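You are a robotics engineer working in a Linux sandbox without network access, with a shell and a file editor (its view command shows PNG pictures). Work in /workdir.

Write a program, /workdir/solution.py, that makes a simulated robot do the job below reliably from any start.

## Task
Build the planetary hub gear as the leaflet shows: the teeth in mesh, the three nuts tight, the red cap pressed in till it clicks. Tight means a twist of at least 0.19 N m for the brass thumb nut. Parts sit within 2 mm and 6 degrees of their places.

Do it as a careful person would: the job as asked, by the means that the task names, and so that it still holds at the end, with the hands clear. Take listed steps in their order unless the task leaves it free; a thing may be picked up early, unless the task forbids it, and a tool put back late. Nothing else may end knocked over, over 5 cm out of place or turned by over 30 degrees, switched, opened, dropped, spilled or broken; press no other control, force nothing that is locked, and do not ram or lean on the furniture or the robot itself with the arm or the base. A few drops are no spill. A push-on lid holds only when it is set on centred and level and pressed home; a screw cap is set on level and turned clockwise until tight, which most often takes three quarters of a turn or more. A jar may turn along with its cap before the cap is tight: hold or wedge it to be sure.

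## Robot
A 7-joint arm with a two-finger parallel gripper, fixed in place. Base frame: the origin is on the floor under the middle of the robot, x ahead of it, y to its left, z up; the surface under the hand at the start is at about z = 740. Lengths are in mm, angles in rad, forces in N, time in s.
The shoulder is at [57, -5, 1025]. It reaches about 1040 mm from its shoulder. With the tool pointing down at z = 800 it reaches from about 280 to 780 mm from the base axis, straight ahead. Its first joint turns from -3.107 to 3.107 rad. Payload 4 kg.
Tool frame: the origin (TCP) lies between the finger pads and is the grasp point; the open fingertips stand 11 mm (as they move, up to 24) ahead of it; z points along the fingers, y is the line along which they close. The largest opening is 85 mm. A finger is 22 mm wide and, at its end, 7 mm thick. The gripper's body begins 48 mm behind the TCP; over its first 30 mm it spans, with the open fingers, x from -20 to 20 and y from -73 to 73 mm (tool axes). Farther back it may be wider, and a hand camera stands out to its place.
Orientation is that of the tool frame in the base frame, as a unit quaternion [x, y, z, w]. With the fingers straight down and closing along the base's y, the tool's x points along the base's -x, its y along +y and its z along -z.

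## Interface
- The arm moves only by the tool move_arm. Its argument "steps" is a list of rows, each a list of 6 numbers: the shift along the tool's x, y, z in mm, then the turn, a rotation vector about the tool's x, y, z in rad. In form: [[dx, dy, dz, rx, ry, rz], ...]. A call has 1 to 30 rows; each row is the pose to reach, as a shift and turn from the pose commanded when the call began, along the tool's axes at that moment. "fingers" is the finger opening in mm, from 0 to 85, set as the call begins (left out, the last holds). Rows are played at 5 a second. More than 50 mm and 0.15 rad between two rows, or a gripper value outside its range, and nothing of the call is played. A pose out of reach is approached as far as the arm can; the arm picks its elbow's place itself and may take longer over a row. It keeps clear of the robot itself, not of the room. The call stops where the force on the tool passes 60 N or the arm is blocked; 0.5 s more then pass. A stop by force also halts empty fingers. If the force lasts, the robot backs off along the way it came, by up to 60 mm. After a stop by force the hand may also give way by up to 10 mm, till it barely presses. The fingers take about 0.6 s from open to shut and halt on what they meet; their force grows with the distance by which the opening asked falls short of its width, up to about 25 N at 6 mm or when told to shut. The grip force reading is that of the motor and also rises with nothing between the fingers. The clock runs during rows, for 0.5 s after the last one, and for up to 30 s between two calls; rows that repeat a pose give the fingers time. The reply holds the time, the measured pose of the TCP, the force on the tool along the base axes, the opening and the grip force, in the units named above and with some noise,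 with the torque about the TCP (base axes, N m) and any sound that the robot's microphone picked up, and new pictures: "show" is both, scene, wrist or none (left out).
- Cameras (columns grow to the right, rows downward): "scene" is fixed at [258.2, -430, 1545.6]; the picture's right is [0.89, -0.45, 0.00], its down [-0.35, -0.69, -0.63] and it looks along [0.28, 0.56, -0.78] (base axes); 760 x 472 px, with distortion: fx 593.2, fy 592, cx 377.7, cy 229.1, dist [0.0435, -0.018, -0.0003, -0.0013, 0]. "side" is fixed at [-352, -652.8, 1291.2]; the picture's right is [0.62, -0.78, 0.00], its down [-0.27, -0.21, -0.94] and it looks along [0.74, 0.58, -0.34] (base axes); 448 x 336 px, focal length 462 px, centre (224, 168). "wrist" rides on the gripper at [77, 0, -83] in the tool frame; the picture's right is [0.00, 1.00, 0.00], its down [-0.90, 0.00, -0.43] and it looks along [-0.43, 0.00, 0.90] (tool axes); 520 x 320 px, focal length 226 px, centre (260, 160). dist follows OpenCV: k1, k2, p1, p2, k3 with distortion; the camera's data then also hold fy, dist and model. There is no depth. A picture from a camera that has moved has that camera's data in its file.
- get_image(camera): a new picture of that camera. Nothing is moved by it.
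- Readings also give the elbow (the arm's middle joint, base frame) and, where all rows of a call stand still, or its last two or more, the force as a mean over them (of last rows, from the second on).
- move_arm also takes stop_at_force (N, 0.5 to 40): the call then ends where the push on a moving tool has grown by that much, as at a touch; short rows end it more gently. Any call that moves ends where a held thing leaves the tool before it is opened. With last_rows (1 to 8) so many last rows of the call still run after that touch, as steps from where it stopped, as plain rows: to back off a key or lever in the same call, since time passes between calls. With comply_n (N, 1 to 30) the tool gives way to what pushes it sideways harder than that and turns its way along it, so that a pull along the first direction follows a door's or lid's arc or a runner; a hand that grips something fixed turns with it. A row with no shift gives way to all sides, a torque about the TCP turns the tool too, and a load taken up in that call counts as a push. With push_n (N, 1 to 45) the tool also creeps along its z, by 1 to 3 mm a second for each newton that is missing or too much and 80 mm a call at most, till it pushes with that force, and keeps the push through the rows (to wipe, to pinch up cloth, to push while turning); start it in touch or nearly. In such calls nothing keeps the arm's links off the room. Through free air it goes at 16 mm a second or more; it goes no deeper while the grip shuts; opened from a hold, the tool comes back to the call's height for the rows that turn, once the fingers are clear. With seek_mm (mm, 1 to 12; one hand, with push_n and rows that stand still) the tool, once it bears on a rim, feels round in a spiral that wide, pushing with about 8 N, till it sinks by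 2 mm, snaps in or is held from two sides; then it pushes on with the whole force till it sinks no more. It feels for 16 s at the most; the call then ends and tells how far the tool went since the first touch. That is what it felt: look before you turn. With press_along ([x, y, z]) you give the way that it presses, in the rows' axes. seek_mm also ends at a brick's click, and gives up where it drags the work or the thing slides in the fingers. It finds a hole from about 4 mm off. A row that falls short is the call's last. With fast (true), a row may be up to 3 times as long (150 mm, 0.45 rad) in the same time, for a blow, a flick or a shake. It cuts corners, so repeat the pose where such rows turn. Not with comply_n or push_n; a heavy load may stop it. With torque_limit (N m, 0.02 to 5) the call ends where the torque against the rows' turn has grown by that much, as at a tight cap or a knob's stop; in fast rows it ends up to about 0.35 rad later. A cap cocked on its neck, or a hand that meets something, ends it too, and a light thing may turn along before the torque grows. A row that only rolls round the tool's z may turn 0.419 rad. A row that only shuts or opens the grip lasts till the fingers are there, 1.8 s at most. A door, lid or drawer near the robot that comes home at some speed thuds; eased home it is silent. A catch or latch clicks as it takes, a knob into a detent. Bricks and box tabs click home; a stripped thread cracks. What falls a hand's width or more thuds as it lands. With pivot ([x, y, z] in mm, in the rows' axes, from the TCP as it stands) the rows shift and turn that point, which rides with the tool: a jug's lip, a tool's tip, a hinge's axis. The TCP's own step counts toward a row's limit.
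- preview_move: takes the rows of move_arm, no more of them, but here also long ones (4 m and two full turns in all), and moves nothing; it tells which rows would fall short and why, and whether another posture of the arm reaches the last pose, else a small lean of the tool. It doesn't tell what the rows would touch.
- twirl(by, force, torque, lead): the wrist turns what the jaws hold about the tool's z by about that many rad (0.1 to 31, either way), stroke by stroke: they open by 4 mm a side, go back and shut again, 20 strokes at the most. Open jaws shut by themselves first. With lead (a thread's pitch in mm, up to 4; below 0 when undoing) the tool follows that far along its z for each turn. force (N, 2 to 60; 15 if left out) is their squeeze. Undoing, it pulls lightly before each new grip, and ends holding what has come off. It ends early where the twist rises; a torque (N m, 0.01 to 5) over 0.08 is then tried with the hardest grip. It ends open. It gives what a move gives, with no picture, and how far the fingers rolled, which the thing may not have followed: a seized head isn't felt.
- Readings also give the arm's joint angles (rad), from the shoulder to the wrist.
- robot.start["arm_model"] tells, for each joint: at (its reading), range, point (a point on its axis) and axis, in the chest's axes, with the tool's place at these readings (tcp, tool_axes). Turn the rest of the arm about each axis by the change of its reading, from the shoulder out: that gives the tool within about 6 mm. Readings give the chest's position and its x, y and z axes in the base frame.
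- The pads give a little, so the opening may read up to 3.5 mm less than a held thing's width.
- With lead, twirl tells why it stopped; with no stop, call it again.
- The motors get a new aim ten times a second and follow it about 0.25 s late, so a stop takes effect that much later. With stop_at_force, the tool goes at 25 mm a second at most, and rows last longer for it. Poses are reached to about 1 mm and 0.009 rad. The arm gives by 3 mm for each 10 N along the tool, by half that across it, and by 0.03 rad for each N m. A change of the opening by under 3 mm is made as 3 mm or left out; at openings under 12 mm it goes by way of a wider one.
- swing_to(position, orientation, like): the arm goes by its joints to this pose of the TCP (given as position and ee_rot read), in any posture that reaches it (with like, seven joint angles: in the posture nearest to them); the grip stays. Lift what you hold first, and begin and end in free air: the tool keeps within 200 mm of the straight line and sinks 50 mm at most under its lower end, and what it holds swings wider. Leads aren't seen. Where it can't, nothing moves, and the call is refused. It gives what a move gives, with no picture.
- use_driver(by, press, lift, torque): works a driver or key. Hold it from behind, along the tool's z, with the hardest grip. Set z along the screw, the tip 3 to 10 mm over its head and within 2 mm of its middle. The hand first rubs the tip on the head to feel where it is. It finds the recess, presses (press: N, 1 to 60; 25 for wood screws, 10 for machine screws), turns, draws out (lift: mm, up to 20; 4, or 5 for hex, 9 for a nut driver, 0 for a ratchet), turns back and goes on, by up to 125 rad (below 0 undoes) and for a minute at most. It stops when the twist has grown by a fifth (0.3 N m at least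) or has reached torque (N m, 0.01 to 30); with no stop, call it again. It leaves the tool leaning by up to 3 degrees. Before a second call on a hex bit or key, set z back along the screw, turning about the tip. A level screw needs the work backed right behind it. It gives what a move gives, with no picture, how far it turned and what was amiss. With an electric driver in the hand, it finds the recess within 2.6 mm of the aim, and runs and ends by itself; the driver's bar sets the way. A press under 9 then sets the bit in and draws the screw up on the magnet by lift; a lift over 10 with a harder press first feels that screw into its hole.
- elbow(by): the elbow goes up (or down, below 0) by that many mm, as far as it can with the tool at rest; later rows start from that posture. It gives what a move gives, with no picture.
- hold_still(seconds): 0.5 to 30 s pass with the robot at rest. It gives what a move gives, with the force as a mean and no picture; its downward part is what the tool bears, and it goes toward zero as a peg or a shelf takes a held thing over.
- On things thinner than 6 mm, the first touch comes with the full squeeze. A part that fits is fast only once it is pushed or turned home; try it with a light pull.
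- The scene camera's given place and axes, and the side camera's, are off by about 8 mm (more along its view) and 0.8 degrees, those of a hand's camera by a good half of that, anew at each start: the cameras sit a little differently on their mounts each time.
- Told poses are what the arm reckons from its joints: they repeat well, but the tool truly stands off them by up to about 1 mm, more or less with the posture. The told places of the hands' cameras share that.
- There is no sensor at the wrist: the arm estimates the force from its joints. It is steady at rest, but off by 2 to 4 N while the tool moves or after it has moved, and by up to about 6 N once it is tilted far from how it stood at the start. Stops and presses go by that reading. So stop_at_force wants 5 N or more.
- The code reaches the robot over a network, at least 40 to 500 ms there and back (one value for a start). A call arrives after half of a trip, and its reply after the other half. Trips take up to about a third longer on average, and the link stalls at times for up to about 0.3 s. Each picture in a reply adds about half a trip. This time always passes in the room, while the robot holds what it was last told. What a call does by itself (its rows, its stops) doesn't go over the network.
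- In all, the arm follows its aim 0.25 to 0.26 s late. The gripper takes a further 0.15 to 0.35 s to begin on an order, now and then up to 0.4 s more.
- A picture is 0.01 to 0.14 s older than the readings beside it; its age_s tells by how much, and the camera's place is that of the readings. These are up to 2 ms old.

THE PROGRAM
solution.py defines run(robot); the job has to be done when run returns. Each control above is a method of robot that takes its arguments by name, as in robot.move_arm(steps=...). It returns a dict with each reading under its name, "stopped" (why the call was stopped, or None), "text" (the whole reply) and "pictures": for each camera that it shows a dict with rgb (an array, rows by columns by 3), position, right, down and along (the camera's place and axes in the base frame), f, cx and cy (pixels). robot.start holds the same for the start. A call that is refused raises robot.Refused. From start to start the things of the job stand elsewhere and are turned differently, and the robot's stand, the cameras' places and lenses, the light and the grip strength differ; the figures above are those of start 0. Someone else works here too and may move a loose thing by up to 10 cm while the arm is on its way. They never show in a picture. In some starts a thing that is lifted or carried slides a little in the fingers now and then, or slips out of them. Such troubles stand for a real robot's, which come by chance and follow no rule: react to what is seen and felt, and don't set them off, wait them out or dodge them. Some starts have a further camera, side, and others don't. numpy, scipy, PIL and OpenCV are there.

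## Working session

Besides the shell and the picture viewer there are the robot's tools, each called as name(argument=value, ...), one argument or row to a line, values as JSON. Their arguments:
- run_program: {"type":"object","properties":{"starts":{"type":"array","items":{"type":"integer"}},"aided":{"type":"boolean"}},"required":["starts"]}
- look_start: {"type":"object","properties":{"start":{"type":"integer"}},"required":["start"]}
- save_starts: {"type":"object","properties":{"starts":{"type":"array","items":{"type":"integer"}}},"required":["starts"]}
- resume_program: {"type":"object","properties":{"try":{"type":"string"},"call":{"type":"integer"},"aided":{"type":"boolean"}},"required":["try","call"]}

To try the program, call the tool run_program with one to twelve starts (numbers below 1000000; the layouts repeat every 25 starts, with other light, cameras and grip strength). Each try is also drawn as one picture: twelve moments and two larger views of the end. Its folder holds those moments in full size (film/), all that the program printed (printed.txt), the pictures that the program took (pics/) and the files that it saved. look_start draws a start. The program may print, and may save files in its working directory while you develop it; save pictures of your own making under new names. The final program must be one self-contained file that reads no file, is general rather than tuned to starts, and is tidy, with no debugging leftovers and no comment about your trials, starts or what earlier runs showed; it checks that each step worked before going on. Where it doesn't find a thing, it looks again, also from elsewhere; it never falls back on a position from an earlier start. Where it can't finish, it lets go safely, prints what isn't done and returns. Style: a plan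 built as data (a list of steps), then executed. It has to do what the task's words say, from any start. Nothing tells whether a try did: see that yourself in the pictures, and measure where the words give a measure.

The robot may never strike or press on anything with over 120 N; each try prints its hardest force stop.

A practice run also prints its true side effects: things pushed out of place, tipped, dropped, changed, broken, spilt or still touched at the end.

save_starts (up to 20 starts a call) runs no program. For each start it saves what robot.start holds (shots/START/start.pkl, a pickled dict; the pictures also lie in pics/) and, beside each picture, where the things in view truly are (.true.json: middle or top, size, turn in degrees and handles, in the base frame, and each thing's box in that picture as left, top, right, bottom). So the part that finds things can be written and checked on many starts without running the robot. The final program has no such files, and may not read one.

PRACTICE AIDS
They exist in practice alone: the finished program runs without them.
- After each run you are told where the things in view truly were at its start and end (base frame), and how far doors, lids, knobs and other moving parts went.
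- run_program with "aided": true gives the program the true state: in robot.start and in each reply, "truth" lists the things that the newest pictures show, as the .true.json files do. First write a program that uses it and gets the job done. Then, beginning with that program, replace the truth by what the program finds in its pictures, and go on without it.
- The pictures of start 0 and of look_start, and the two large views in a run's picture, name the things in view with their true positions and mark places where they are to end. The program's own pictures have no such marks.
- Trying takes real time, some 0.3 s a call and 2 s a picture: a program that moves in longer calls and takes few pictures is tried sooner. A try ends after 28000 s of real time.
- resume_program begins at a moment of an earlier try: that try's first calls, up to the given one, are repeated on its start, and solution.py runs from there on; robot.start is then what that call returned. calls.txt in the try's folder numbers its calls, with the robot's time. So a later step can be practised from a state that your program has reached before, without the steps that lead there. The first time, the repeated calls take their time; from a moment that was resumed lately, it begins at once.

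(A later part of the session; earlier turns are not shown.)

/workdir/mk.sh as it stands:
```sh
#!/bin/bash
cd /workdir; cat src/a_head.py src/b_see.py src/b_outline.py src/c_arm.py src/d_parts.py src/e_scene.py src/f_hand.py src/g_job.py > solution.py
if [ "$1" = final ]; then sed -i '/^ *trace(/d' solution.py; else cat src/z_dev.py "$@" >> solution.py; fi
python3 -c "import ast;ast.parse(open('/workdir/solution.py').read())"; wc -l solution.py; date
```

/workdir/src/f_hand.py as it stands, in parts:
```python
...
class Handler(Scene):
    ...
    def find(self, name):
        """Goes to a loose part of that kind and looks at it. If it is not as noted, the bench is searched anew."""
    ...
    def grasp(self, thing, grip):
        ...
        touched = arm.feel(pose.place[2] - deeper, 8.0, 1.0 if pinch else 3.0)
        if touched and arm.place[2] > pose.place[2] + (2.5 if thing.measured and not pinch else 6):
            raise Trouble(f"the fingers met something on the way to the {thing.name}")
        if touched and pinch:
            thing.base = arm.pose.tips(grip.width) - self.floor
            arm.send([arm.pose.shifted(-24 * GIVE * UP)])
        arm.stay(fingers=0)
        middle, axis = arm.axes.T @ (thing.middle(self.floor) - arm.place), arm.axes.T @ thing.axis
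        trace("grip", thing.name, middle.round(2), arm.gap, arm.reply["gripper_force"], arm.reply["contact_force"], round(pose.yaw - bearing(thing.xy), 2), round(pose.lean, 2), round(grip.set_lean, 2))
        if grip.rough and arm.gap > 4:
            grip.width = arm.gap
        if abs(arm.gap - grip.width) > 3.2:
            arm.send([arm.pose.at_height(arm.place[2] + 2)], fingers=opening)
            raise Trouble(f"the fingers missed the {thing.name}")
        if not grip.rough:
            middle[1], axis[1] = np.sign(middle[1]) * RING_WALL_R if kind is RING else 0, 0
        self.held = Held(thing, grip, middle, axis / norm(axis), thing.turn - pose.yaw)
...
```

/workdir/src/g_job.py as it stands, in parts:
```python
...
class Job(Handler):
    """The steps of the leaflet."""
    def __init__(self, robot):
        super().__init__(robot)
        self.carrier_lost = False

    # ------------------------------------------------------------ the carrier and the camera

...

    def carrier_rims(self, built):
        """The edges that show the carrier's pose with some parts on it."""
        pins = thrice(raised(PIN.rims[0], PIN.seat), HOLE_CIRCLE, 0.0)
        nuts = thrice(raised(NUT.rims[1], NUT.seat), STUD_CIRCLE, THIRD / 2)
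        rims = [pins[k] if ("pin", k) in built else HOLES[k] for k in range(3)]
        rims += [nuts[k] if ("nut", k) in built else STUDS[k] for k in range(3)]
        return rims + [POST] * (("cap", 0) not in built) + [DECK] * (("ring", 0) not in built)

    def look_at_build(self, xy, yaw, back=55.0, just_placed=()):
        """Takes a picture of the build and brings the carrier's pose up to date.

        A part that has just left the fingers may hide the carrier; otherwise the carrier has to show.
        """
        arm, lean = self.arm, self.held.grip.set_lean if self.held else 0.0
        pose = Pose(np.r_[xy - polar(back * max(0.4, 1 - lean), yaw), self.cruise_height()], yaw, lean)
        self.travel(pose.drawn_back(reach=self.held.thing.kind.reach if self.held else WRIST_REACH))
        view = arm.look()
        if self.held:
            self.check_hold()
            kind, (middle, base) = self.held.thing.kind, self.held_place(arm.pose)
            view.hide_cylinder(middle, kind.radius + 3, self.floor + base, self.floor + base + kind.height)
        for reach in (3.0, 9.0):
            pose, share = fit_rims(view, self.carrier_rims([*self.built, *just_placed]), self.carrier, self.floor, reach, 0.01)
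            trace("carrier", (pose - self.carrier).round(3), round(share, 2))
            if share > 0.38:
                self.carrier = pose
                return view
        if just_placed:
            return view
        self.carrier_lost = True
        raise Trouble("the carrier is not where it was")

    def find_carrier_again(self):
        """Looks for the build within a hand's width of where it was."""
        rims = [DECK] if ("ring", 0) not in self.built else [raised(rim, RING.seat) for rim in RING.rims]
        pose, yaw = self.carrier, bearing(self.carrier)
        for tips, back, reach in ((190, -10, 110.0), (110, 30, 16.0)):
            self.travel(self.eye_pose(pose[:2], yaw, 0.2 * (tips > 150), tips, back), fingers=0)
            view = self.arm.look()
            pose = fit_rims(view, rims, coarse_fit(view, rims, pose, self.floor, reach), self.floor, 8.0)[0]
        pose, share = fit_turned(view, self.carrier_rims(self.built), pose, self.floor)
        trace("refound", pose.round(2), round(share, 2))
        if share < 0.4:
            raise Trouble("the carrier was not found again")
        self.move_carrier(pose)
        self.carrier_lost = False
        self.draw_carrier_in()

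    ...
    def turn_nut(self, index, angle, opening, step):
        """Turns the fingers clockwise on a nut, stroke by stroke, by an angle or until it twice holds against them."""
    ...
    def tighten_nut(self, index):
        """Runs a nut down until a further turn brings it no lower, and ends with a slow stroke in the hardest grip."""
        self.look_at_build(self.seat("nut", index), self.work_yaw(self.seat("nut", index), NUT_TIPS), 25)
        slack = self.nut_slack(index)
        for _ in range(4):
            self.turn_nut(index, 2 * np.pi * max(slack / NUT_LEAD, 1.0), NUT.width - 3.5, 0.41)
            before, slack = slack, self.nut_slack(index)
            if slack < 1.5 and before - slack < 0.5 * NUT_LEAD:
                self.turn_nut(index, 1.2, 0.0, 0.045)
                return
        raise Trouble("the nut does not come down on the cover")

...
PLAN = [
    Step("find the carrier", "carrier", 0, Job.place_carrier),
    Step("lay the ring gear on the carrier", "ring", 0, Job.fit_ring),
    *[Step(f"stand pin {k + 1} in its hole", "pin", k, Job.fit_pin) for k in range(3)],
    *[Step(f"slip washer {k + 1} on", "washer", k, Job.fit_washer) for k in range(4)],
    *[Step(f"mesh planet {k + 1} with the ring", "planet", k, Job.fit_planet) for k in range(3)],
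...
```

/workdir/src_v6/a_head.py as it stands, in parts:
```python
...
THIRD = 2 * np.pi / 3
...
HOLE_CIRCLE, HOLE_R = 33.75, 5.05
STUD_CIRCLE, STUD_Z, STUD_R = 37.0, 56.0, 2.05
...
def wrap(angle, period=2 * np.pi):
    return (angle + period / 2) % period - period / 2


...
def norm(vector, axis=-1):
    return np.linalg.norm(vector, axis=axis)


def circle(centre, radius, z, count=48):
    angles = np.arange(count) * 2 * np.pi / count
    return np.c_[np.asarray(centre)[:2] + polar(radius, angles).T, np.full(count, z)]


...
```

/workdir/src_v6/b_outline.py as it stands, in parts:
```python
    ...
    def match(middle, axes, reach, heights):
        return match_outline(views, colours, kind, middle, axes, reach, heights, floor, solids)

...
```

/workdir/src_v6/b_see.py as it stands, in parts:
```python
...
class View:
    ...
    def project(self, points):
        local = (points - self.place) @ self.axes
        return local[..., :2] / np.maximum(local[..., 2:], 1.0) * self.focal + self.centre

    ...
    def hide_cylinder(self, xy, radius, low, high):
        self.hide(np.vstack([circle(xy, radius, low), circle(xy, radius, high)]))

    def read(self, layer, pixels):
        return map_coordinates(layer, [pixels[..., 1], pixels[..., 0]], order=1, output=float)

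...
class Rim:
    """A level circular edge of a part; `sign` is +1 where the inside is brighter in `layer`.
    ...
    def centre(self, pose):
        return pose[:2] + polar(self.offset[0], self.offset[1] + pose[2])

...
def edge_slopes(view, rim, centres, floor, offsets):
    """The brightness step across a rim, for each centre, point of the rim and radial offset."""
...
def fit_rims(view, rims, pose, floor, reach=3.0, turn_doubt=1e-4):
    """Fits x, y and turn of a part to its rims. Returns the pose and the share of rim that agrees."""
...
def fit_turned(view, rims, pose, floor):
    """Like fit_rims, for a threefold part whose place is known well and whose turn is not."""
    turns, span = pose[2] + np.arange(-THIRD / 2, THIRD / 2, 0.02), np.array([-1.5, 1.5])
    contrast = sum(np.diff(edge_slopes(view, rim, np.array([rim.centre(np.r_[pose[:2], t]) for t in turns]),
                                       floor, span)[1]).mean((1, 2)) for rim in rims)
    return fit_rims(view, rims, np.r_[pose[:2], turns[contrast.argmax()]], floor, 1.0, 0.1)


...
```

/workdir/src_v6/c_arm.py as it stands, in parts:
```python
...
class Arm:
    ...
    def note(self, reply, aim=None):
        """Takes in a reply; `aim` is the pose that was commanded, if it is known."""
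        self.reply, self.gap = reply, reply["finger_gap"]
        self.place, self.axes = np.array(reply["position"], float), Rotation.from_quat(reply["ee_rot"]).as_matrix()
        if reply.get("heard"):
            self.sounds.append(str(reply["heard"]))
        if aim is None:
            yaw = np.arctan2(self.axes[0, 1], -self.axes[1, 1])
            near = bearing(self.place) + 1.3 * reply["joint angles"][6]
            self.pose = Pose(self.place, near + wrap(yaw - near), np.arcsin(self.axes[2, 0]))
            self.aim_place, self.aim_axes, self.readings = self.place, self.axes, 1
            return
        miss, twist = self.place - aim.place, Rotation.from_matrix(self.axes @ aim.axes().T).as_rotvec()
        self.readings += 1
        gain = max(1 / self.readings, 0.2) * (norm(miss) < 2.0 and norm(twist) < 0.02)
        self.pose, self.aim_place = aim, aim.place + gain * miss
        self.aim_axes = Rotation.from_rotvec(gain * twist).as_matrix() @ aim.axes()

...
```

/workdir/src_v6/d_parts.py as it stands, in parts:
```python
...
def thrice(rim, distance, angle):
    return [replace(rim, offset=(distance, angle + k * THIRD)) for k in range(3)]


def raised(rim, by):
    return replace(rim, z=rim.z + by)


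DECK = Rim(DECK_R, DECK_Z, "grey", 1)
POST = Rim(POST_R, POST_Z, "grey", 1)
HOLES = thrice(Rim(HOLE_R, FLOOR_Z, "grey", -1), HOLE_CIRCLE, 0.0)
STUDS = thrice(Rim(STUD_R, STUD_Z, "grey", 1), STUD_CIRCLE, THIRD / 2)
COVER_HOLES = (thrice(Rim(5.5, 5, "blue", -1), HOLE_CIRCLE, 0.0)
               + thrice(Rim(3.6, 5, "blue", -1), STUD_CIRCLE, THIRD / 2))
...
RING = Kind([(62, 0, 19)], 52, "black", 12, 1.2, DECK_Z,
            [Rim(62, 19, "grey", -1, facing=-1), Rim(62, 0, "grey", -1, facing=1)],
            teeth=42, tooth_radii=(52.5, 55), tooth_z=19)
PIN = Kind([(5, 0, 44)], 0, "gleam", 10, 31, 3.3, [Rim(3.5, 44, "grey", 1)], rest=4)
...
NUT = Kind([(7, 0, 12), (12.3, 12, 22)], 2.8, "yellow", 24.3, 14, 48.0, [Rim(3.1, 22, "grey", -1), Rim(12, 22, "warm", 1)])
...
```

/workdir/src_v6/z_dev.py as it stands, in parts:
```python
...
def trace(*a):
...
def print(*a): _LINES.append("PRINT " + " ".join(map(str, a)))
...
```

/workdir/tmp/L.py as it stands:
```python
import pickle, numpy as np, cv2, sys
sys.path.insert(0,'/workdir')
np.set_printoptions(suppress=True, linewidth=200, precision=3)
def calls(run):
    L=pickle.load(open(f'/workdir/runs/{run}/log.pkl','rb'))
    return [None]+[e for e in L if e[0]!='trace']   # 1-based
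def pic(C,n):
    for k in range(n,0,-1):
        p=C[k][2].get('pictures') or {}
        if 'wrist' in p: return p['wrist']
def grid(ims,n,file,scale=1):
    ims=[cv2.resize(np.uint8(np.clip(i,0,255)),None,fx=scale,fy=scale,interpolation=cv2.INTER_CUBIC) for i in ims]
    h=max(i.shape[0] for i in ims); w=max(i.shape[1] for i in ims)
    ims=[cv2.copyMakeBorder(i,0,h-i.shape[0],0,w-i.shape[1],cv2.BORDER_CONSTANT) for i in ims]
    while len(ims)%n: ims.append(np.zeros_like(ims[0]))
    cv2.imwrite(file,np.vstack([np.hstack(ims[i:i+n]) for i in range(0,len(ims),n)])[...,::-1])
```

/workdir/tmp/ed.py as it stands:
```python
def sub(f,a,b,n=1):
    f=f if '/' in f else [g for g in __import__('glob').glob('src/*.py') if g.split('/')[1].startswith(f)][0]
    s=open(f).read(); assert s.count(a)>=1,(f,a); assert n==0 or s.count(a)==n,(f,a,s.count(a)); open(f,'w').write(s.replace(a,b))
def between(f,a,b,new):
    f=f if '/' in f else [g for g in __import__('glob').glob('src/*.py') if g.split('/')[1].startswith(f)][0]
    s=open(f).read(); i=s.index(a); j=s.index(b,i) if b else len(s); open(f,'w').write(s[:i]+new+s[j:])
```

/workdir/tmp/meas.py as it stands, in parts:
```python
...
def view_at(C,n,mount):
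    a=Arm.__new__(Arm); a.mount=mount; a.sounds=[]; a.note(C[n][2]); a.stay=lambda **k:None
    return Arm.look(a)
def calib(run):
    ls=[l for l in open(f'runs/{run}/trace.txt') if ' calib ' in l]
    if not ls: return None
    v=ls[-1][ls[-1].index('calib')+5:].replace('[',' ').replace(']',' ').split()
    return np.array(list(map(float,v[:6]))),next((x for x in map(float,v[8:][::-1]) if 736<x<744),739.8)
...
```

```bash
cd /workdir && sed -n 60,175p src/b_see.py; for r in runs/024*; do echo "$r: $(awk '/STEP start nut 1/{f=1} f' $r/trace.txt | grep '\] carrier' | awk '{printf "%s ", $NF}')"; done;  awk '/STEP start nut 1/{f=1} f' runs/024_start100/trace.txt | grep -E "STEP|\] carrier" | head -12
```

```text
        return self.layers[name]


@dataclass
class Rim:
    """A level circular edge of a part; `sign` is +1 where the inside is brighter in `layer`.

    With `facing` only the arc counts whose outer wall looks to the camera (+1) or away from it (-1).
    """
    radius: float
    z: float
    layer: str
    sign: int
    offset: tuple = (0.0, 0.0)      # distance and angle from the part's axis
    facing: int = 0

    def centre(self, pose):
        return pose[:2] + polar(self.offset[0], self.offset[1] + pose[2])

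    def count(self):
        return int(np.clip(5 * self.radius, 20, 120))


def edge_slopes(view, rim, centres, floor, offsets):
    """The brightness step across a rim, for each centre, point of the rim and radial offset."""
    rays = circle((0, 0), 1.0, 0.0, rim.count())
    base = np.c_[centres, np.full(len(centres), floor + rim.z)]
    pixels = view.project(base[:, None, None] + rays[None, :, None] * (rim.radius + offsets)[:, None])
    levels = view.read(view.layer(rim.layer), pixels)
    outward = (view.place[:2] - centres) @ rays[:, :2].T - rim.radius
    return pixels, -rim.sign * levels, view.shows(pixels).all(-1) & (rim.facing * outward >= 0)


def coarse_fit(view, rims, pose, floor, reach):
    """Tries shifts of the pose on a grid and returns the one at which the rims stand out most."""
    steps = np.arange(-reach, reach + 0.01, max(0.5, reach / 12))
    shifts = np.stack(np.meshgrid(steps, steps), -1).reshape(-1, 2)
    span = max(0.7, reach / 14)
    score = np.zeros(len(shifts))
    for rim in rims:
        _, levels, seen = edge_slopes(view, rim, rim.centre(pose) + shifts, floor, np.array([-span, span]))
        score += (np.clip(levels[..., 1] - levels[..., 0], -25, 25) * seen).mean(1) * np.sqrt(rim.count())
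    return pose + np.r_[shifts[score.argmax()], 0]


def edge_pixels(view, rim, pose, floor, width=1.3):
    """The picture points of a rim near where the pose puts it, and how many were looked for."""
    centre = rim.centre(pose)
    grain = norm(np.r_[centre, floor + rim.z] - view.place) / view.focal / 4
    offsets = np.arange(-round(width / grain) - 5, round(width / grain) + 6) * grain
    pixels, levels, seen = (a[0] for a in edge_slopes(view, rim, centre[None], floor, offsets))
    slope = gaussian_filter1d(levels, 2, axis=1, order=1) * 4
    peak, row = slope[:, 4:-4].argmax(1) + 4, np.arange(len(slope))
    before, top, after = slope[row, peak - 1], slope[row, peak], slope[row, peak + 1]
    part = 0.5 * (before - after) / np.minimum(before - 2 * top + after, -1e-6)
    found = pixels[row, peak] + part[:, None] * (pixels[row, peak + 1] - pixels[row, peak])
    return found[seen & (top > 3) & (top >= before) & (top >= after)], int(seen.sum())


def rim_misses(view, rim, pixels, pose, floor):
    return norm(view.on_plane(pixels, floor + rim.z) - rim.centre(pose)) - rim.radius


def fit_rims(view, rims, pose, floor, reach=3.0, turn_doubt=1e-4):
    """Fits x, y and turn of a part to its rims. Returns the pose and the share of rim that agrees."""
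    guess = np.r_[pose, 0.0][:3]
    pose = coarse_fit(view, rims, guess, floor, reach)
    for width in (1.6, 1.0):
        edges = [edge_pixels(view, rim, pose, floor, width) for rim in rims]

        def misses(x):
            return [rim_misses(view, rim, pixels, x[:3], floor) - swell
                    for rim, (pixels, _), swell in zip(rims, edges, x[3:])]

        def costs(x):
            return np.concatenate(misses(x) + [x[3:] * 2, (x[:2] - pose[:2]) * 0.02, [(x[2] - guess[2]) / turn_doubt * 0.1]])

        best = least_squares(costs, np.r_[pose, np.zeros(len(rims))], loss="soft_l1", f_scale=0.12,
                             x_scale=np.r_[1, 1, 0.02, np.ones(len(rims))]).x
        pose = best[:3]
    agreeing = sum((abs(m) < 0.45).sum() for m in misses(best))
    wanted = max(sum(seen for _, seen in edges), 0.3 * sum(rim.count() for rim in rims))
    return pose, agreeing / wanted


def fit_turned(view, rims, pose, floor):
    """Like fit_rims, for a threefold part whose place is known well and whose turn is not."""
    turns, span = pose[2] + np.arange(-THIRD / 2, THIRD / 2, 0.02), np.array([-1.5, 1.5])
    contrast = sum(np.diff(edge_slopes(view, rim, np.array([rim.centre(np.r_[pose[:2], t]) for t in turns]),
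                                       floor, span)[1]).mean((1, 2)) for rim in rims)
    return fit_rims(view, rims, np.r_[pose[:2], turns[contrast.argmax()]], floor, 1.0, 0.1)


def tooth_phase(view, centre, z, radii, teeth):
    """The angle of a bright tooth, and how clearly the pattern of that many teeth shows (0 to 1)."""
    count = teeth * 12
    angles = np.arange(count) * 2 * np.pi / count
    pixels = view.project(np.array([circle(centre, r, z, count) for r in np.linspace(*radii, 4)]))
    seen = view.shows(pixels).all(0)
    levels = view.read(view.layer("grey"), pixels).mean(0)
    trend = gaussian_filter1d(levels * seen, 8, mode="wrap") / (gaussian_filter1d(seen * 1.0, 8, mode="wrap") + 1e-6)
    ripple = (levels - trend) * seen
    wave = (ripple * np.exp(1j * teeth * angles)).sum()
    return np.angle(wave) / teeth, abs(wave) / (np.sqrt((ripple ** 2).sum() * seen.sum() / 2) + 1e-6)


def bench_colour(views):
    """The commonest hue in some views of the bench, as log red/green and log blue/green."""
    logs = np.log(np.concatenate([cv2.blur(v.rgb, (5, 5))[v.open > 0][::7] for v in views]) + 4)
    hues = logs[:, [0, 2]] - logs[:, [1]]
    hue = np.median(hues, 0)
    for radius in (0.15, 0.08, 0.05):
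        hue = np.median(hues[norm(hues - hue) < radius], 0)
    return hue


runs/024_start100: 0.92 0.65 0.87 0.61 0.65 0.33 0.37 
runs/024_start101: 0.99 0.68 1.0 0.81 0.77 0.63 0.87 0.88 
runs/024_start103: 0.98 0.69 0.82 0.65 0.73 0.51 0.85 0.8 
runs/024_start104: 0.98 0.62 1.0 0.77 0.76 0.65 0.85 0.8 
runs/024_start105: 1.0 0.69 0.91 0.74 0.77 0.49 0.82 0.79 
runs/024_start108: 0.94 0.7 0.77 0.67 0.83 0.47 0.82 0.73 
runs/024_start109: 0.99 0.64 1.0 0.78 0.72 0.6 0.89 0.82 
runs/024_start112: 0.96 0.72 0.85 0.7 0.9 0.58 0.88 0.9 
runs/024_start114: 0.95 0.7 1.0 0.78 0.72 0.65 0.91 0.87 
runs/024_start115: 0.92 0.57 1.0 0.76 0.87 0.65 0.95 0.95 
runs/024_start117: 0.98 0.61 1.0 0.8 0.66 0.52 0.87 0.85 
runs/024_start119: 0.94 0.76 0.91 0.65 0.69 0.45 0.84 0.7 
[315] STEP start nut 1 on its stud t 536.4 cpu 10.6
[324] carrier [ 0.153 -0.283 -0.001] 0.92
[331] STEP tighten nut 1 t 563.4 cpu 10.9
[333] carrier [-0.471 -0.231  0.015] 0.65
[372] STEP start nut 2 on its stud t 712.1 cpu 11.4
[380] carrier [-0.088  0.649 -0.013] 0.87
[390] STEP tighten nut 2 t 755.5 cpu 11.7
[392] carrier [-0.377 -0.137  0.   ] 0.61
[432] STEP start nut 3 on its stud t 907.7 cpu 12.1
[441] carrier [-1.025  0.54  -0.014] 0.65
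[448] STEP tighten nut 3 t 936.1 cpu 12.4
[450] carrier [0.414 0.161 0.006] 0.33
```

```bash
cd /workdir && cat tmp/g1.py | head -30; cat > tmp/cv.py <<'EOF'
from meas import *
def draw(v,rims,pose,floor,s=2):
    im=cv2.resize(np.uint8(v.rgb),None,fx=s,fy=s,interpolation=cv2.INTER_CUBIC)
    for r in rims:
        for p in v.project(circle(r.centre(pose),r.radius,floor+r.z,max(10,int(r.radius*1.5)))):
            cv2.circle(im,tuple(int(round(x)) for x in (p+0.5)*s-0.5),1,(255,0,0),-1)
    return im
if __name__=='__main__':
    run='024_start100'; C=calls(run); mount,floor=calib(run); print(mount,floor)
    built=[(s.part,s.index) for s in PLAN if s.part!='cap']
    J=Job.__new__(Job)
    ims=[]
    for n in (441,450,455):
        v=view_at(C,n,mount); t=[x for x in C[n][2]['truth'] if x['name'].endswith('planet carrier')][0]; print(t['centre'],t['yaw'])
        pose=np.r_[t['centre'][:2],np.radians(t['yaw'])+np.pi/2]
        ims.append(draw(v,J.carrier_rims(built)+[raised(r,RING.seat) for r in RING.rims],pose,floor)[:500,200:840])
    grid(ims,3,'tmp/a.png')
EOF
PYTHONPATH=$PYTHONPATH:tmp python3 tmp/cv.py; grep calib runs/024_start100/trace.txt
```

```text
from meas import *
import time
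def job_at(run,call):
    C=calls(run); st=pickle.loads(pickle.load(open(f'runs/{run}/states.pkl','rb'))[call])
    class R: start=C[call][2]
    job=Job(R); job.arm.mount=st.pop('mount'); st.pop('left')
    st["things"]=[Thing(**t) for t in st["things"]]; st["failed_grips"]=[Pose(**p) for p in st["failed_grips"]]
    job.__dict__.update(st); return job
def show(job,name,mid,axis):
    job.things=[t for t in job.things if t.axis is not None and not(t.name==name and not t.laid_out)]; job.failed_grips=[]
    t=Thing(name,np.array(mid[:2]),0,axis=None); t.settle(np.array(mid)+[0,0,job.floor],np.array(axis)/norm(axis),job.floor); job.things.append(t)
    for k in range(4):
        t0=time.time(); g=job.choose_grip(t); p=g.pose
        room=clearance([p,p.shifted(25*UP)],g.opening(),job.obstacles(t,t.base))
        print(name,'rough',g.rough,'w',round(g.width,1),'off',(p.place-t.middle(job.floor)).round(1),'tips',round(p.tips(g.width)-job.floor,1),'yaw',round(p.yaw,2),'lean',p.lean,'room',round(room,1),'cpu',round(time.time()-t0,2))
        job.failed_grips.append(p)
if __name__=='__main__':
    show(job_at('020_start44',69),'pin',[619.2,173.2,4],[-.13,.99,0])
    j=job_at('020_start30',188); show(j,'planet',[600,132,44],[.8,-.4,.44])
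    j=job_at('020_start44',69); c=j.carrier
    show(j,'pin',[*(c[:2]+polar(20,c[2])),20],[*polar(1,c[2]+1.2),0])
    show(j,'pin',[*(c[:2]+polar(75,2.5)),5],[*polar(1,2.5+1.57),0])
[ 0.928  4.023  3.234 -0.004 -0.002 -0.003] 739.8
[507.0, 135.0, 768.0] -166.0
[507.0, 135.0, 768.0] -166.0
[507.0, 135.0, 768.0] -166.0
[38] calib [ 0.928  4.023  3.234 -0.004 -0.002 -0.003] [510.726 132.124   0.776] 739.8 0.086 [ 7.   10.    0.03]
```

View /workdir/tmp/a.png

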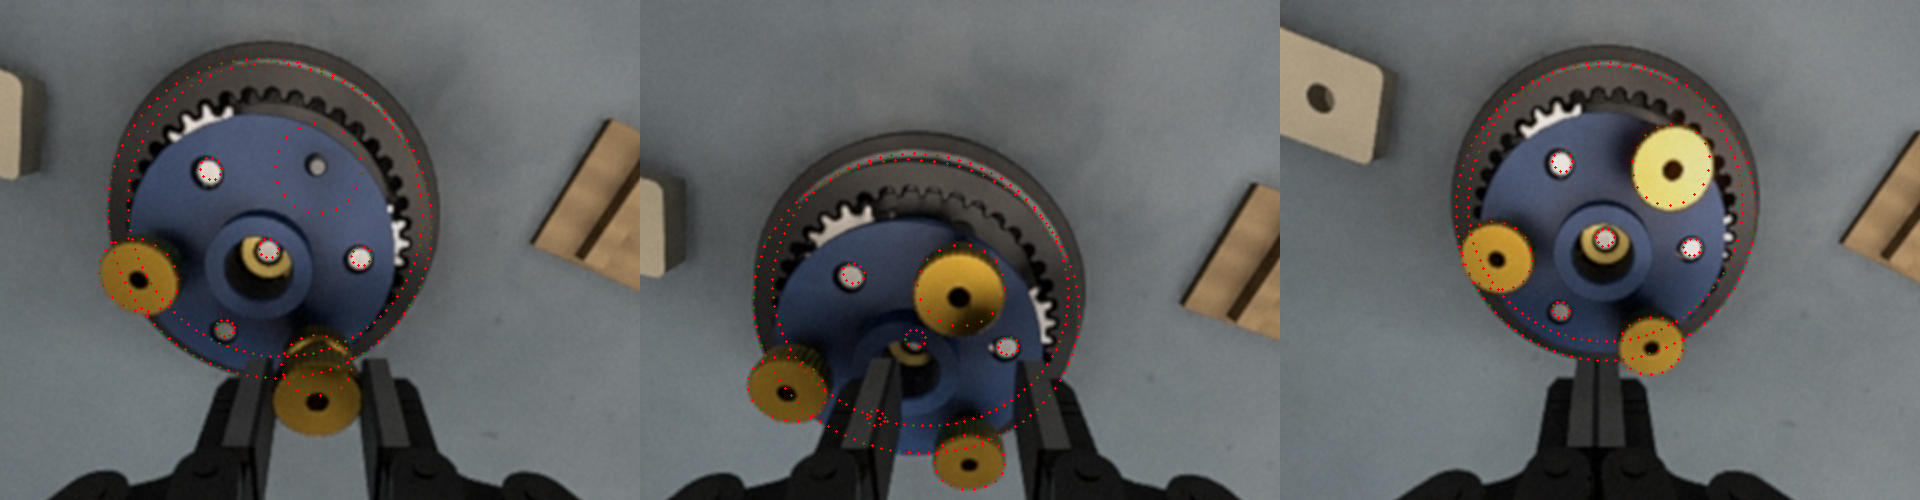

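```bash
cd /workdir && cat > tmp/e8.py <<'EOF'
from ed import *
between('b_see','def fit_turned','def tooth_phase','''def fit_turned(view, rims, pose, floor, reach=0):
    """Like fit_rims, for a threefold part whose turn is not known."""
    shifts, span = np.arange(-reach, reach + 1), np.array([-1.5, 1.5])
    tries = pose + np.stack(np.meshgrid(shifts, shifts, np.arange(-THIRD / 2, THIRD / 2, 0.02)), -1).reshape(-1, 3)
    contrast = sum(np.diff(edge_slopes(view, rim, rim.centre(tries.T).T, floor, span)[1]).mean((1, 2)) for rim in rims)
    return fit_rims(view, rims, tries[contrast.argmax()], floor, 1.0, 0.1)


''')
between('g_','    def carrier_rims','    def look_at_build','''    def carrier_rims(self, built):
        """The edges that show the carrier's pose with some parts on it. A nut counts once it is tight."""
        pins = thrice(raised(PIN.rims[0], PIN.seat), HOLE_CIRCLE, 0.0)
        rims = [pins[k] if ("pin", k) in built else HOLES[k] for k in range(3)]
        rims += [STUDS[k] for k in range(3) if ("nut", k) not in built]
        rims += [thrice(raised(rim, NUT.seat), STUD_CIRCLE, THIRD / 2)[k] for k in self.tight for rim in NUT_TOP]
        return rims + [POST] * (("cap", 0) not in built) + [DECK] * (("ring", 0) not in built)

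''')
sub('g_','''        self.carrier_lost = False

    # ---''','''        self.carrier_lost, self.tight = False, []

    # ---''')
sub('g_','''                self.turn_nut(index, 1.2, 0.0, 0.045)
''','''                self.turn_nut(index, 1.2, 0.0, 0.045)
                self.tight.append(index)
''')
sub('g_','''self.carrier_rims(self.built), pose, self.floor)
        trace("refound"''','''self.carrier_rims(self.built), pose, self.floor, 6)
        trace("refound"''')
sub('d_','''COVER_HOLES = ''','''NUT_TOP = [Rim(3.1, 22, "grey", -1), Rim(12, 22, "warm", 1, facing=-1)]
COVER_HOLES = ''')
EOF
export PYTHONPATH=$PYTHONPATH:tmp; python3 tmp/e8.py && ./mk.sh >/dev/null; cat > tmp/cv2.py <<'EOF'
from meas import *
import sys
J=Job.__new__(Job); rng=np.random.default_rng(0)
def old(built):
    pins = thrice(raised(PIN.rims[0], PIN.seat), HOLE_CIRCLE, 0.0); nuts = thrice(raised(NUT.rims[1], NUT.seat), STUD_CIRCLE, THIRD / 2)
    return pins+[nuts[k] if ("nut", k) in built else STUDS[k] for k in range(3)]+[POST] * (("cap", 0) not in built)
rows=[]
for f in sorted(glob.glob('runs/024*/trace.txt')):
    run=f.split('/')[1]; C=calls(run); mount,floor=calib(run); step=None; seen=set()
    th0=float(re.findall(r'\] calib \[.*?\] \[(.*?)\]',open(f).read())[-1].split()[2]); y0=None
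    for l in open(f):
        m=re.match(r'\[(\d+)\] STEP (.*) t ',l)
        if m: step=[s.text for s in PLAN].index(m[2])
        m=re.match(r'\[(\d+)\] (carrier \[|calib)',l)
        if not m: continue
        n=int(m[1]); t=[x for k in range(n,max(n-9,0),-1) for x in C[k][2].get('truth',[]) if x['name'].endswith('planet carrier')]
        if not t: continue
        t=t[0]
        if y0 is None: y0=t['yaw']
        if PLAN[step].part not in('nut','cap') or n in seen: continue
        seen.add(n); v=view_at(C,n,mount); true=np.r_[t['centre'][:2],th0+wrap(np.radians(t['yaw']-y0))]
        built=[(s.part,s.index) for s in PLAN[:step]]; J.tight=[s.index for s in PLAN[:step] if s.text.startswith('tighten')]
        if 0 and C[n][2]['finger_gap']>5: pass
        if 'tighten' not in PLAN[step].text and C[n][2]['gripper_force']>12:
            a=C[n][2]; p=np.array(a['position']); v.hide_cylinder(p,18,p[2]-40,p[2]-15)
        elif PLAN[step].part=='cap': built.append(('cap',0))
        g=true+np.r_[rng.normal(0,.7,2),rng.normal(0,.01)]
        o=[]
        for rims in (old(built),J.carrier_rims(built)):
            p,s=fit_rims(v,rims,g,floor,3.0,0.01); o+=[s,*(p-true)]
        p,s=fit_turned(v,J.carrier_rims(built),true+np.r_[rng.uniform(-5,5,2),rng.uniform(-.5,.5)],floor,6); o+=[s,*(p-true)]
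        rows.append((step+0.5*(('cap',0) in built),*o))
R=np.array(rows)
for s in np.unique(R[:,0]):
    r=R[R[:,0]==s]; print(PLAN[int(s)].text[:14],s,len(r),' | '.join(f"share min {r[:,k].min():.2f} med {np.median(r[:,k]):.2f} err {np.sqrt((r[:,k+1:k+3]**2).sum(1).mean()):.2f} max {norm(r[:,k+1:k+3]).max():.1f} turn {np.sqrt((r[:,k+3]**2).mean()):.3f}" for k in (1,5,9)))
EOF
time python3 tmp/cv2.py
```

```text
Traceback (most recent call last):
  File "/workdir/tmp/cv2.py", line 1, in <module>
    from meas import *
  File "/workdir/tmp/meas.py", line 1, in <module>
    from L import *
  File "/workdir/tmp/L.py", line 1, in <module>
    import pickle, numpy as np, cv2, sys
  File "/workdir/tmp/cv2.py", line 3, in <module>
    J=Job.__new__(Job); rng=np.random.default_rng(0)
      ^^^
NameError: name 'Job' is not defined

real	0m0.124s
user	0m0.170s
sys	0m0.016s
```

```bash
cd /workdir && export PYTHONPATH=$PYTHONPATH:tmp; mv tmp/cv2.py tmp/crim.py; rm -f tmp/__pycache__/cv2*; time python3 tmp/crim.py
```

```text
start nut 1 on 14.0 12 share min 0.91 med 0.97 err 0.68 max 1.6 turn 0.005 | share min 0.91 med 0.97 err 0.68 max 1.6 turn 0.005 | share min 0.91 med 0.97 err 0.68 max 1.6 turn 0.005
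tighten nut 1 15.0 12 share min 0.60 med 0.67 err 0.85 max 2.2 turn 0.008 | share min 0.82 med 0.90 err 0.80 max 2.1 turn 0.005 | share min 0.82 med 0.90 err 0.80 max 2.1 turn 0.005
start nut 2 on 16.0 12 share min 0.76 med 0.96 err 0.75 max 1.2 turn 0.008 | share min 0.96 med 0.99 err 0.77 max 1.1 turn 0.007 | share min 0.96 med 0.99 err 0.77 max 1.1 turn 0.007
tighten nut 2 17.0 12 share min 0.59 med 0.75 err 0.74 max 1.4 turn 0.005 | share min 0.92 med 0.97 err 0.74 max 1.4 turn 0.007 | share min 0.92 med 0.97 err 0.74 max 1.4 turn 0.007
start nut 3 on 18.0 12 share min 0.66 med 0.75 err 0.66 max 1.3 turn 0.008 | share min 0.91 med 0.94 err 0.67 max 1.3 turn 0.008 | share min 0.91 med 0.94 err 0.67 max 1.3 turn 0.008
tighten nut 3 19.0 12 share min 0.38 med 0.55 err 1.03 max 2.2 turn 0.014 | share min 0.80 med 0.87 err 0.87 max 2.1 turn 0.008 | share min 0.80 med 0.87 err 0.87 max 2.1 turn 0.008
press the cap  20.0 22 share min 0.67 med 0.84 err 0.76 max 1.4 turn 0.010 | share min 0.78 med 0.90 err 0.71 max 1.3 turn 0.009 | share min 0.78 med 0.89 err 0.71 max 1.3 turn 0.009
real	1m55.889s
user	1m58.044s
sys	0m9.665s
```

```bash
cd /workdir && for s in 103 109 117; do echo == $s; awk '/STEP lay the ring/{f=1} /STEP stand pin 1/{f=0} f' runs/024_start$s/trace.txt | grep -v "^PRINT\|stock\|strays" | cut -c1-170; done; echo; grep -h "seat ring" runs/024*/trace.txt | cut -d' ' -f5- | tr '\n' '|'
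```

```text
== 103
[38] STEP lay the ring gear on the carrier t 67.3 cpu 6.2
[40] measure ring [653.66 412.76  -0.01] [ 5.5 -0.2] 1.0 0.87
[43] grip ring [  0.86 -55.3   16.22] 11.6 37.6 [-0.1, -0.4, -0.6] -0.61 0.0 0.0
[47] carrier [0.151 0.006 0.001] 0.99
[49] lowered ring 1.88 [0.61 0.21] [-0.7, -2.0, 3.8]
[53] carrier [-0.124 -0.077 -0.002] 0.93
[53] seat ring 0 [1.27 0.57] 0.59 0.59
[55] touched 3.3
[55] TROUBLE the ring does not sit in its place
[56] STEP lay the ring gear on the carrier t 104.7 cpu 6.7
[58] carrier [-0.26  -0.066 -0.001] 0.84
[58] seat ring 0 [1.63 1.65] 0.82 0.81
[60] carrier [ 0.186 -0.046  0.001] 0.89
[60] seat ring 0 [1.84 0.97] 0.82 0.85
[62] carrier [-0.087 -0.028  0.   ] 0.82
[62] seat ring 0 [1.75 1.64] 0.76 0.85
[68] LOCATE ring 1.33 [663. 237.] [663.8 238.3  22.5] [0. 0. 1.] ([665.0, 238.0, 23.0], 2, -47.0)
[71] grip ring [ 0.61 55.63 17.34] 11.6 38.5 [-2.7, -3.3, 8.5] -0.78 0.0 0.0
[76] put down ring [370. 290.] -0.2 0.0 0.0 True
[80] measure ring [372.04 291.4    0.07] [2.  1.4] 1.0 0.92
[83] grip ring [  0.19 -55.39  16.18] 12.0 38.0 [-0.1, -1.7, 1.5] 0.0 0.0 0.0
[87] carrier [0.649 0.482 0.   ] 1.0
[89] lowered ring 1.43 [0.39 0.07] [-2.4, -0.9, 1.7]
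[93] carrier [-0.173 -0.451 -0.002] 0.93
[93] seat ring 0 [0.83 0.47] 0.5 0.92
[95] touched -0.2
[97] touched -0.3
[99] touched -0.2
== 109
[38] STEP lay the ring gear on the carrier t 73.2 cpu 5.3
[40] measure ring [717.12 359.26  -0.  ] [ 7.3 14.8] 0.04 0.08
[42] measure ring [718.85 354.83  -0.07] [ 9.  10.4] 0.03 0.06
[65] measure ring [707.27 275.    -0.07] [11.3 -8.2] 1.0 0.83
[68] grip ring [ 0.03 56.   15.51] 12.6 29.0 [-2.5, -0.8, 0.2] 0.26 0.0 0.0
[72] carrier [0.003 0.107 0.001] 1.0
[74] lowered ring 2.55 [ 0.77 -0.06] [-0.4, -0.4, -2.6]
[75] seek [546.7 151.1 779.1] [-2.8, 3.8, 2.9] , 1.0]]
[77] lowered ring 2.38 [ 2.87 -0.26] [-3.2, 0.7, -2.4]
[81] carrier [ 0.11  -0.038  0.003] 0.93
[81] seat ring 0 [3.84 0.42] 0.63 0.74
[83] carrier [-0.029 -0.154  0.   ] 0.93
[83] seat ring 0 [3.81 0.76] 0.82 0.73
[85] carrier [ 0.248  0.106 -0.001] 0.95
[85] seat ring 0 [ 3.1  -0.14] 0.41 0.48
[85] TROUBLE the ring does not sit in its place
[86] STEP lay the ring gear on the carrier t 175.0 cpu 9.2
[88] carrier [0.132 0.038 0.001] 0.95
[88] seat ring 0 [3.87 0.46] 0.64 0.75
[90] carrier [-0.274 -0.085 -0.001] 0.94
[90] seat ring 0 [3.95 0.75] 1.0 0.78
[92] carrier [ 0.005  0.008 -0.   ] 0.95
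[92] seat ring 0 [ 3.31 -0.  ] 0.45 0.59
[98] LOCATE ring 1.26 [578. 103.] [580.5 104.2  24.5] [0. 0. 1.] ([580.0, 104.0, 24.0], 2, 159.0)
[101] grip ring [  0.53 -55.78  16.69] 11.8 29.4 [-2.0, -0.7, 6.3] 1.56 0.15 0.15
[105] put down ring [430. 230.] 3.1 0.0 0.15 True
[109] measure ring [431.5  230.64   0.03] [1.5 0.6] 1.0 0.91
[112] grip ring [  0.27 -55.81  15.42] 11.5 28.6 [-1.4, 0.6, -0.3] 0.0 0.0 0.0
[115] carrier [0.065 0.233 0.001] 1.0
[117] lowered ring 1.92 [-0.71  0.01] [-0.4, 0.7, -2.7]
[121] carrier [-0.005 -0.172 -0.   ] 0.93
[121] seat ring 0 [-0.48 -0.32] 0.66 0.95
[123] touched -0.4
[125] touched -0.6
[127] touched -0.2
== 117
[38] STEP lay the ring gear on the carrier t 67.2 cpu 6.2
[40] measure ring [717.68 378.88  -0.01] [3.5 6.1] 1.0 0.89
[43] grip ring [-0.69 55.74 16.86] 12.8 36.7 [1.3, -0.1, 1.2] 0.52 0.15 0.15
[47] put down ring [470. 470.] 0.4 0.0 0.15 True
[51] measure ring [470.58 470.15  -0.05] [0.6 0.2] 1.0 0.87
[54] grip ring [-0.06 54.95 16.35] 11.6 36.5 [3.0, 0.1, 0.4] 0.0 0.0 0.0
[59] carrier [-0.229  0.072  0.001] 1.0
[61] lowered ring 2.34 [0.11 0.1 ] [1.4, 1.9, 0.5]
[65] carrier [ 0.29  -0.151 -0.003] 0.97
[65] seat ring 0 [-2.63 -2.15] 0.68 0.82
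[67] carrier [-0.018  0.176  0.002] 0.91
[67] seat ring 0 [-1.92 -1.57] 0.79 0.7
[69] carrier [-0.04   0.002 -0.002] 0.9
[69] seat ring 0 [-2.54 -2.23] 0.65 0.6
[69] TROUBLE the ring does not sit in its place
[70] STEP lay the ring gear on the carrier t 125.8 cpu 7.1
[72] carrier [-0.205 -0.29  -0.001] 0.97
[72] seat ring 0 [-2.61 -2.14] 0.72 0.81
[74] carrier [0.017 0.047 0.002] 0.92
[74] seat ring 0 [-1.93 -1.55] 0.82 0.7
[76] carrier [-0.034 -0.035 -0.   ] 0.92
[76] seat ring 0 [-2.53 -2.22] 0.64 0.62
[82] LOCATE ring 1.24 [605. 169.] [601.7 168.7  21. ] [0. 0. 1.] ([603.0, 168.0, 23.0], 2, -125.0)
[85] grip ring [-4.91 55.18 20.97] 12.4 36.7 [4.2, -1.9, 1.0] 0.0 0.6 0.6
[89] put down ring [410. 330.] -1.0 0.0 0.6 True
[96] measure ring [409.88 329.8    0.05] [-0.1 -0.2] 1.0 0.92
[99] grip ring [ -0.24 -54.99  15.91] 0.0 29.8 [3.6, 0.2, -0.4] 0.0 0.0 0.0
[100] TROUBLE the fingers missed the ring
[101] STEP lay the ring gear on the carrier t 173.9 cpu 8.5
[108] LOCATE ring 0.78 [410. 330.] [405.5 417.   26.5] [-0.23 -0.12  0.97] ([402.0, 427.0, 9.0], 0, -100.0)
[114] LOCATE ring 1.57 [406. 417.] [402.4 426.2   9. ] [0. 0. 1.] ([402.0, 427.0, 9.0], 0, -100.0)
[116] measure ring [401.78 426.01   0.06] [-0.7 -0.2] 1.0 0.9
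[119] grip ring [ -0.11 -56.19  15.85] 11.6 36.7 [0.5, -1.0, 0.9] 0.0 0.0 0.0
[123] carrier [0.179 0.087 0.   ] 1.0
[125] lowered ring 1.84 [-0.17 -0.06] [4.3, 0.1, -1.7]
[129] carrier [-0.176  0.182  0.002] 0.9
[129] seat ring 0 [ 0.03 -0.59] 0.61 0.95
[131] touched -0.3
[133] touched -0.5
[135] touched -0.3

[1.51 0.64] 0.53 0.71|[-0.47 -0.03] 0.64 0.92|[1.27 0.57] 0.59 0.59|[1.63 1.65] 0.82 0.81|[1.84 0.97] 0.82 0.85|[1.75 1.64] 0.76 0.85|[0.83 0.47] 0.5 0.92|[-0.26  0.05] 0.68 0.93|[-0.25  0.04] 0.72 0.91|[0.34 0.29] 0.58 0.96|[3.84 0.42] 0.63 0.74|[3.81 0.76] 0.82 0.73|[ 3.1  -0.14] 0.41 0.48|[3.87 0.46] 0.64 0.75|[3.95 0.75] 1.0 0.78|[ 3.31 -0.  ] 0.45 0.59|[-0.48 -0.32] 0.66 0.95|[-0.01  0.41] 0.6 0.92|[ 1.09 -0.28] 0.54 0.83|[-0.5  -0.28] 0.63 0.9|[-2.63 -2.15] 0.68 0.82|[-1.92 -1.57] 0.79 0.7|[-2.54 -2.23] 0.65 0.6|[-2.61 -2.14] 0.72 0.81|[-1.93 -1.55] 0.82 0.7|[-2.53 -2.22] 0.64 0.62|[ 0.03 -0.59] 0.61 0.95|[1.58 0.32] 0.5 0.66|
```

```bash
cd /workdir && export PYTHONPATH=$PYTHONPATH:tmp; cat > tmp/rg.py <<'EOF'
from meas import *
for f in sorted(glob.glob('runs/02[34]*/trace.txt')):
    run=f.split('/')[1]; C=calls(run); g=None; L=open(f).read().split('\n')
    for i,l in enumerate(L):
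        m=re.match(r'\[(\d+)\] grip ring \[(.*?)\] ([\d.]+)',l)
        if m: g=np.array(m[2].split(),float); gap=m[3]
        m=re.match(r'\[(\d+)\] carrier \[',l)
        if m and i+1<len(L) and 'lowered ring' in L[i+1]:
            r=C[int(m[1])][2]; t=[x for x in r['truth'] if x['name'].endswith('ring gear')]
            if not t: continue
            A=Rotation.from_quat(r['ee_rot']).as_matrix(); loc=A.T@(np.array(t[0]['centre'])-r['position'])
            seat=next((x for x in L[i+1:i+8] if 'seat ring' in x),'')
            print(run[-8:],'assumed x',g[0],'y',round(abs(g[1]),1),'z',g[2],'true',(loc*[1,np.sign(g[1]),1]).round(1),'tilt',t[0].get('tilt'),'gap',gap,'low',L[i+1].split()[3],seat[seat.find('ring 0')+6:][:16])
EOF
python3 tmp/rg.py
```

```text
_start76 assumed x 0.39 y 55.0 z 15.88 true [ 0.9 56.1 16.9] tilt 1 gap 12.2 low 1.64  [0.13 0.05] 0.6
_start77 assumed x -0.27 y 55.2 z 15.6 true [-0.4 55.2 16.4] tilt 0 gap 11.9 low 1.95  [ 0.78 -0.32] 0
_start78 assumed x 0.43 y 55.0 z 15.39 true [ 2.2 55.5 15.7] tilt 0 gap 11.5 low 2.79  [-0.32  0.56] 0
_start79 assumed x -0.51 y 55.8 z 15.65 true [-0.1 55.7 17.1] tilt 1 gap 11.9 low 1.73  [0.59 0.05] 0.5
_start81 assumed x 0.0 y 55.5 z 15.7 true [ 2.4 56.5 15.7] tilt 1 gap 12.5 low 1.85  [-0.01 -0.16] 0
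_start82 assumed x -0.45 y 55.8 z 15.9 true [-0.3 55.5 17.4] tilt 1 gap 12.1 low 1.43  [-0.32 -0.05] 0
_start86 assumed x -0.26 y 55.9 z 15.9 true [ 0.  55.8 16. ] tilt 1 gap 11.6 low 2.1  [ 0.65 -0.47] 0
_start87 assumed x -0.22 y 55.2 z 15.6 true [-2.2 56.  15.6] tilt 0 gap 11.6 low 2.04  [-0.13  0.06] 0
_start88 assumed x 0.86 y 55.4 z 15.33 true [ 2.8 55.5 17.4] tilt 1 gap 11.5 low 2.32  [0.22 0.52] 0.5
_start90 assumed x 0.32 y 55.6 z 15.5 true [ 2.9 56.8 15.7] tilt 1 gap 11.5 low 2.27  [1.94 0.18] 0.5
_start90 assumed x 0.43 y 55.7 z 15.9 true [ 3.5 57.7 15.7] tilt 1 gap 12.4 low 2.3  [1.32 0.51] 0.5
_start90 assumed x 0.7 y 55.6 z 15.75 true [ 1.2 56.7 15.5] tilt 1 gap 12.4 low 1.93  [ 0.37 -0.51] 0
_start91 assumed x -0.7 y 55.8 z 15.45 true [-2.5 55.1 16.3] tilt 1 gap 11.6 low 2.0  [-0.47 -0.18] 0
_start93 assumed x 0.35 y 55.7 z 15.83 true [ 2.3 55.7 16.4] tilt 1 gap 12.3 low 1.84  [1.21 0.77] 0.5
start100 assumed x 0.16 y 55.6 z 15.63 true [ 1.5 56.1 16.1] tilt 0 gap 12.5 low 1.8  [1.51 0.64] 0.5
start101 assumed x 0.48 y 55.8 z 15.92 true [ 0.2 55.8 16.2] tilt 1 gap 12.0 low 1.8  [-0.47 -0.03] 0
start103 assumed x 0.86 y 55.3 z 16.22 true [ 2.8 54.2 16.2] tilt 1 gap 11.6 low 1.88  [1.27 0.57] 0.5
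start103 assumed x 0.19 y 55.4 z 16.18 true [ 0.6 55.1 16.1] tilt 1 gap 12.0 low 1.43  [0.83 0.47] 0.5
start104 assumed x 0.16 y 55.6 z 15.62 true [-0.2 56.2 15.8] tilt 0 gap 12.0 low 1.85  [-0.26  0.05] 0
start105 assumed x -0.47 y 55.9 z 16.07 true [-1.4 55.6 17. ] tilt 1 gap 11.5 low 1.2  [-0.25  0.04] 0
start108 assumed x 0.5 y 56.0 z 15.75 true [-0.7 55.9 17.4] tilt 1 gap 12.0 low 1.75  [0.34 0.29] 0.5
start109 assumed x 0.03 y 56.0 z 15.51 true [ 2.1 55.8 15.9] tilt 1 gap 12.6 low 2.55  [3.84 0.42] 0.6
start109 assumed x 0.27 y 55.8 z 15.42 true [ 0.4 56.3 16.2] tilt 1 gap 11.5 low 1.92  [-0.48 -0.32] 0
start112 assumed x 0.08 y 55.6 z 15.1 true [ 0.6 56.6 16.3] tilt 1 gap 12.0 low 2.39  [-0.01  0.41] 0
start114 assumed x 0.1 y 56.2 z 15.78 true [-0.4 55.1 15.4] tilt 0 gap 12.5 low 1.44  [ 1.09 -0.28] 0
start115 assumed x 0.09 y 55.7 z 15.6 true [-0.7 55.7 16.9] tilt 2 gap 12.4 low 2.02  [-0.5  -0.28] 0
start117 assumed x -0.06 y 55.0 z 16.35 true [-2.2 55.  15.1] tilt 0 gap 11.6 low 2.34  [-2.63 -2.15] 0
start117 assumed x -0.11 y 56.2 z 15.85 true [ 0.2 56.4 15.6] tilt 0 gap 11.6 low 1.84  [ 0.03 -0.59] 0
start119 assumed x 0.19 y 55.5 z 15.95 true [ 0.6 55.8 16.1] tilt 1 gap 12.5 low 1.83  [1.58 0.32] 0.5
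```

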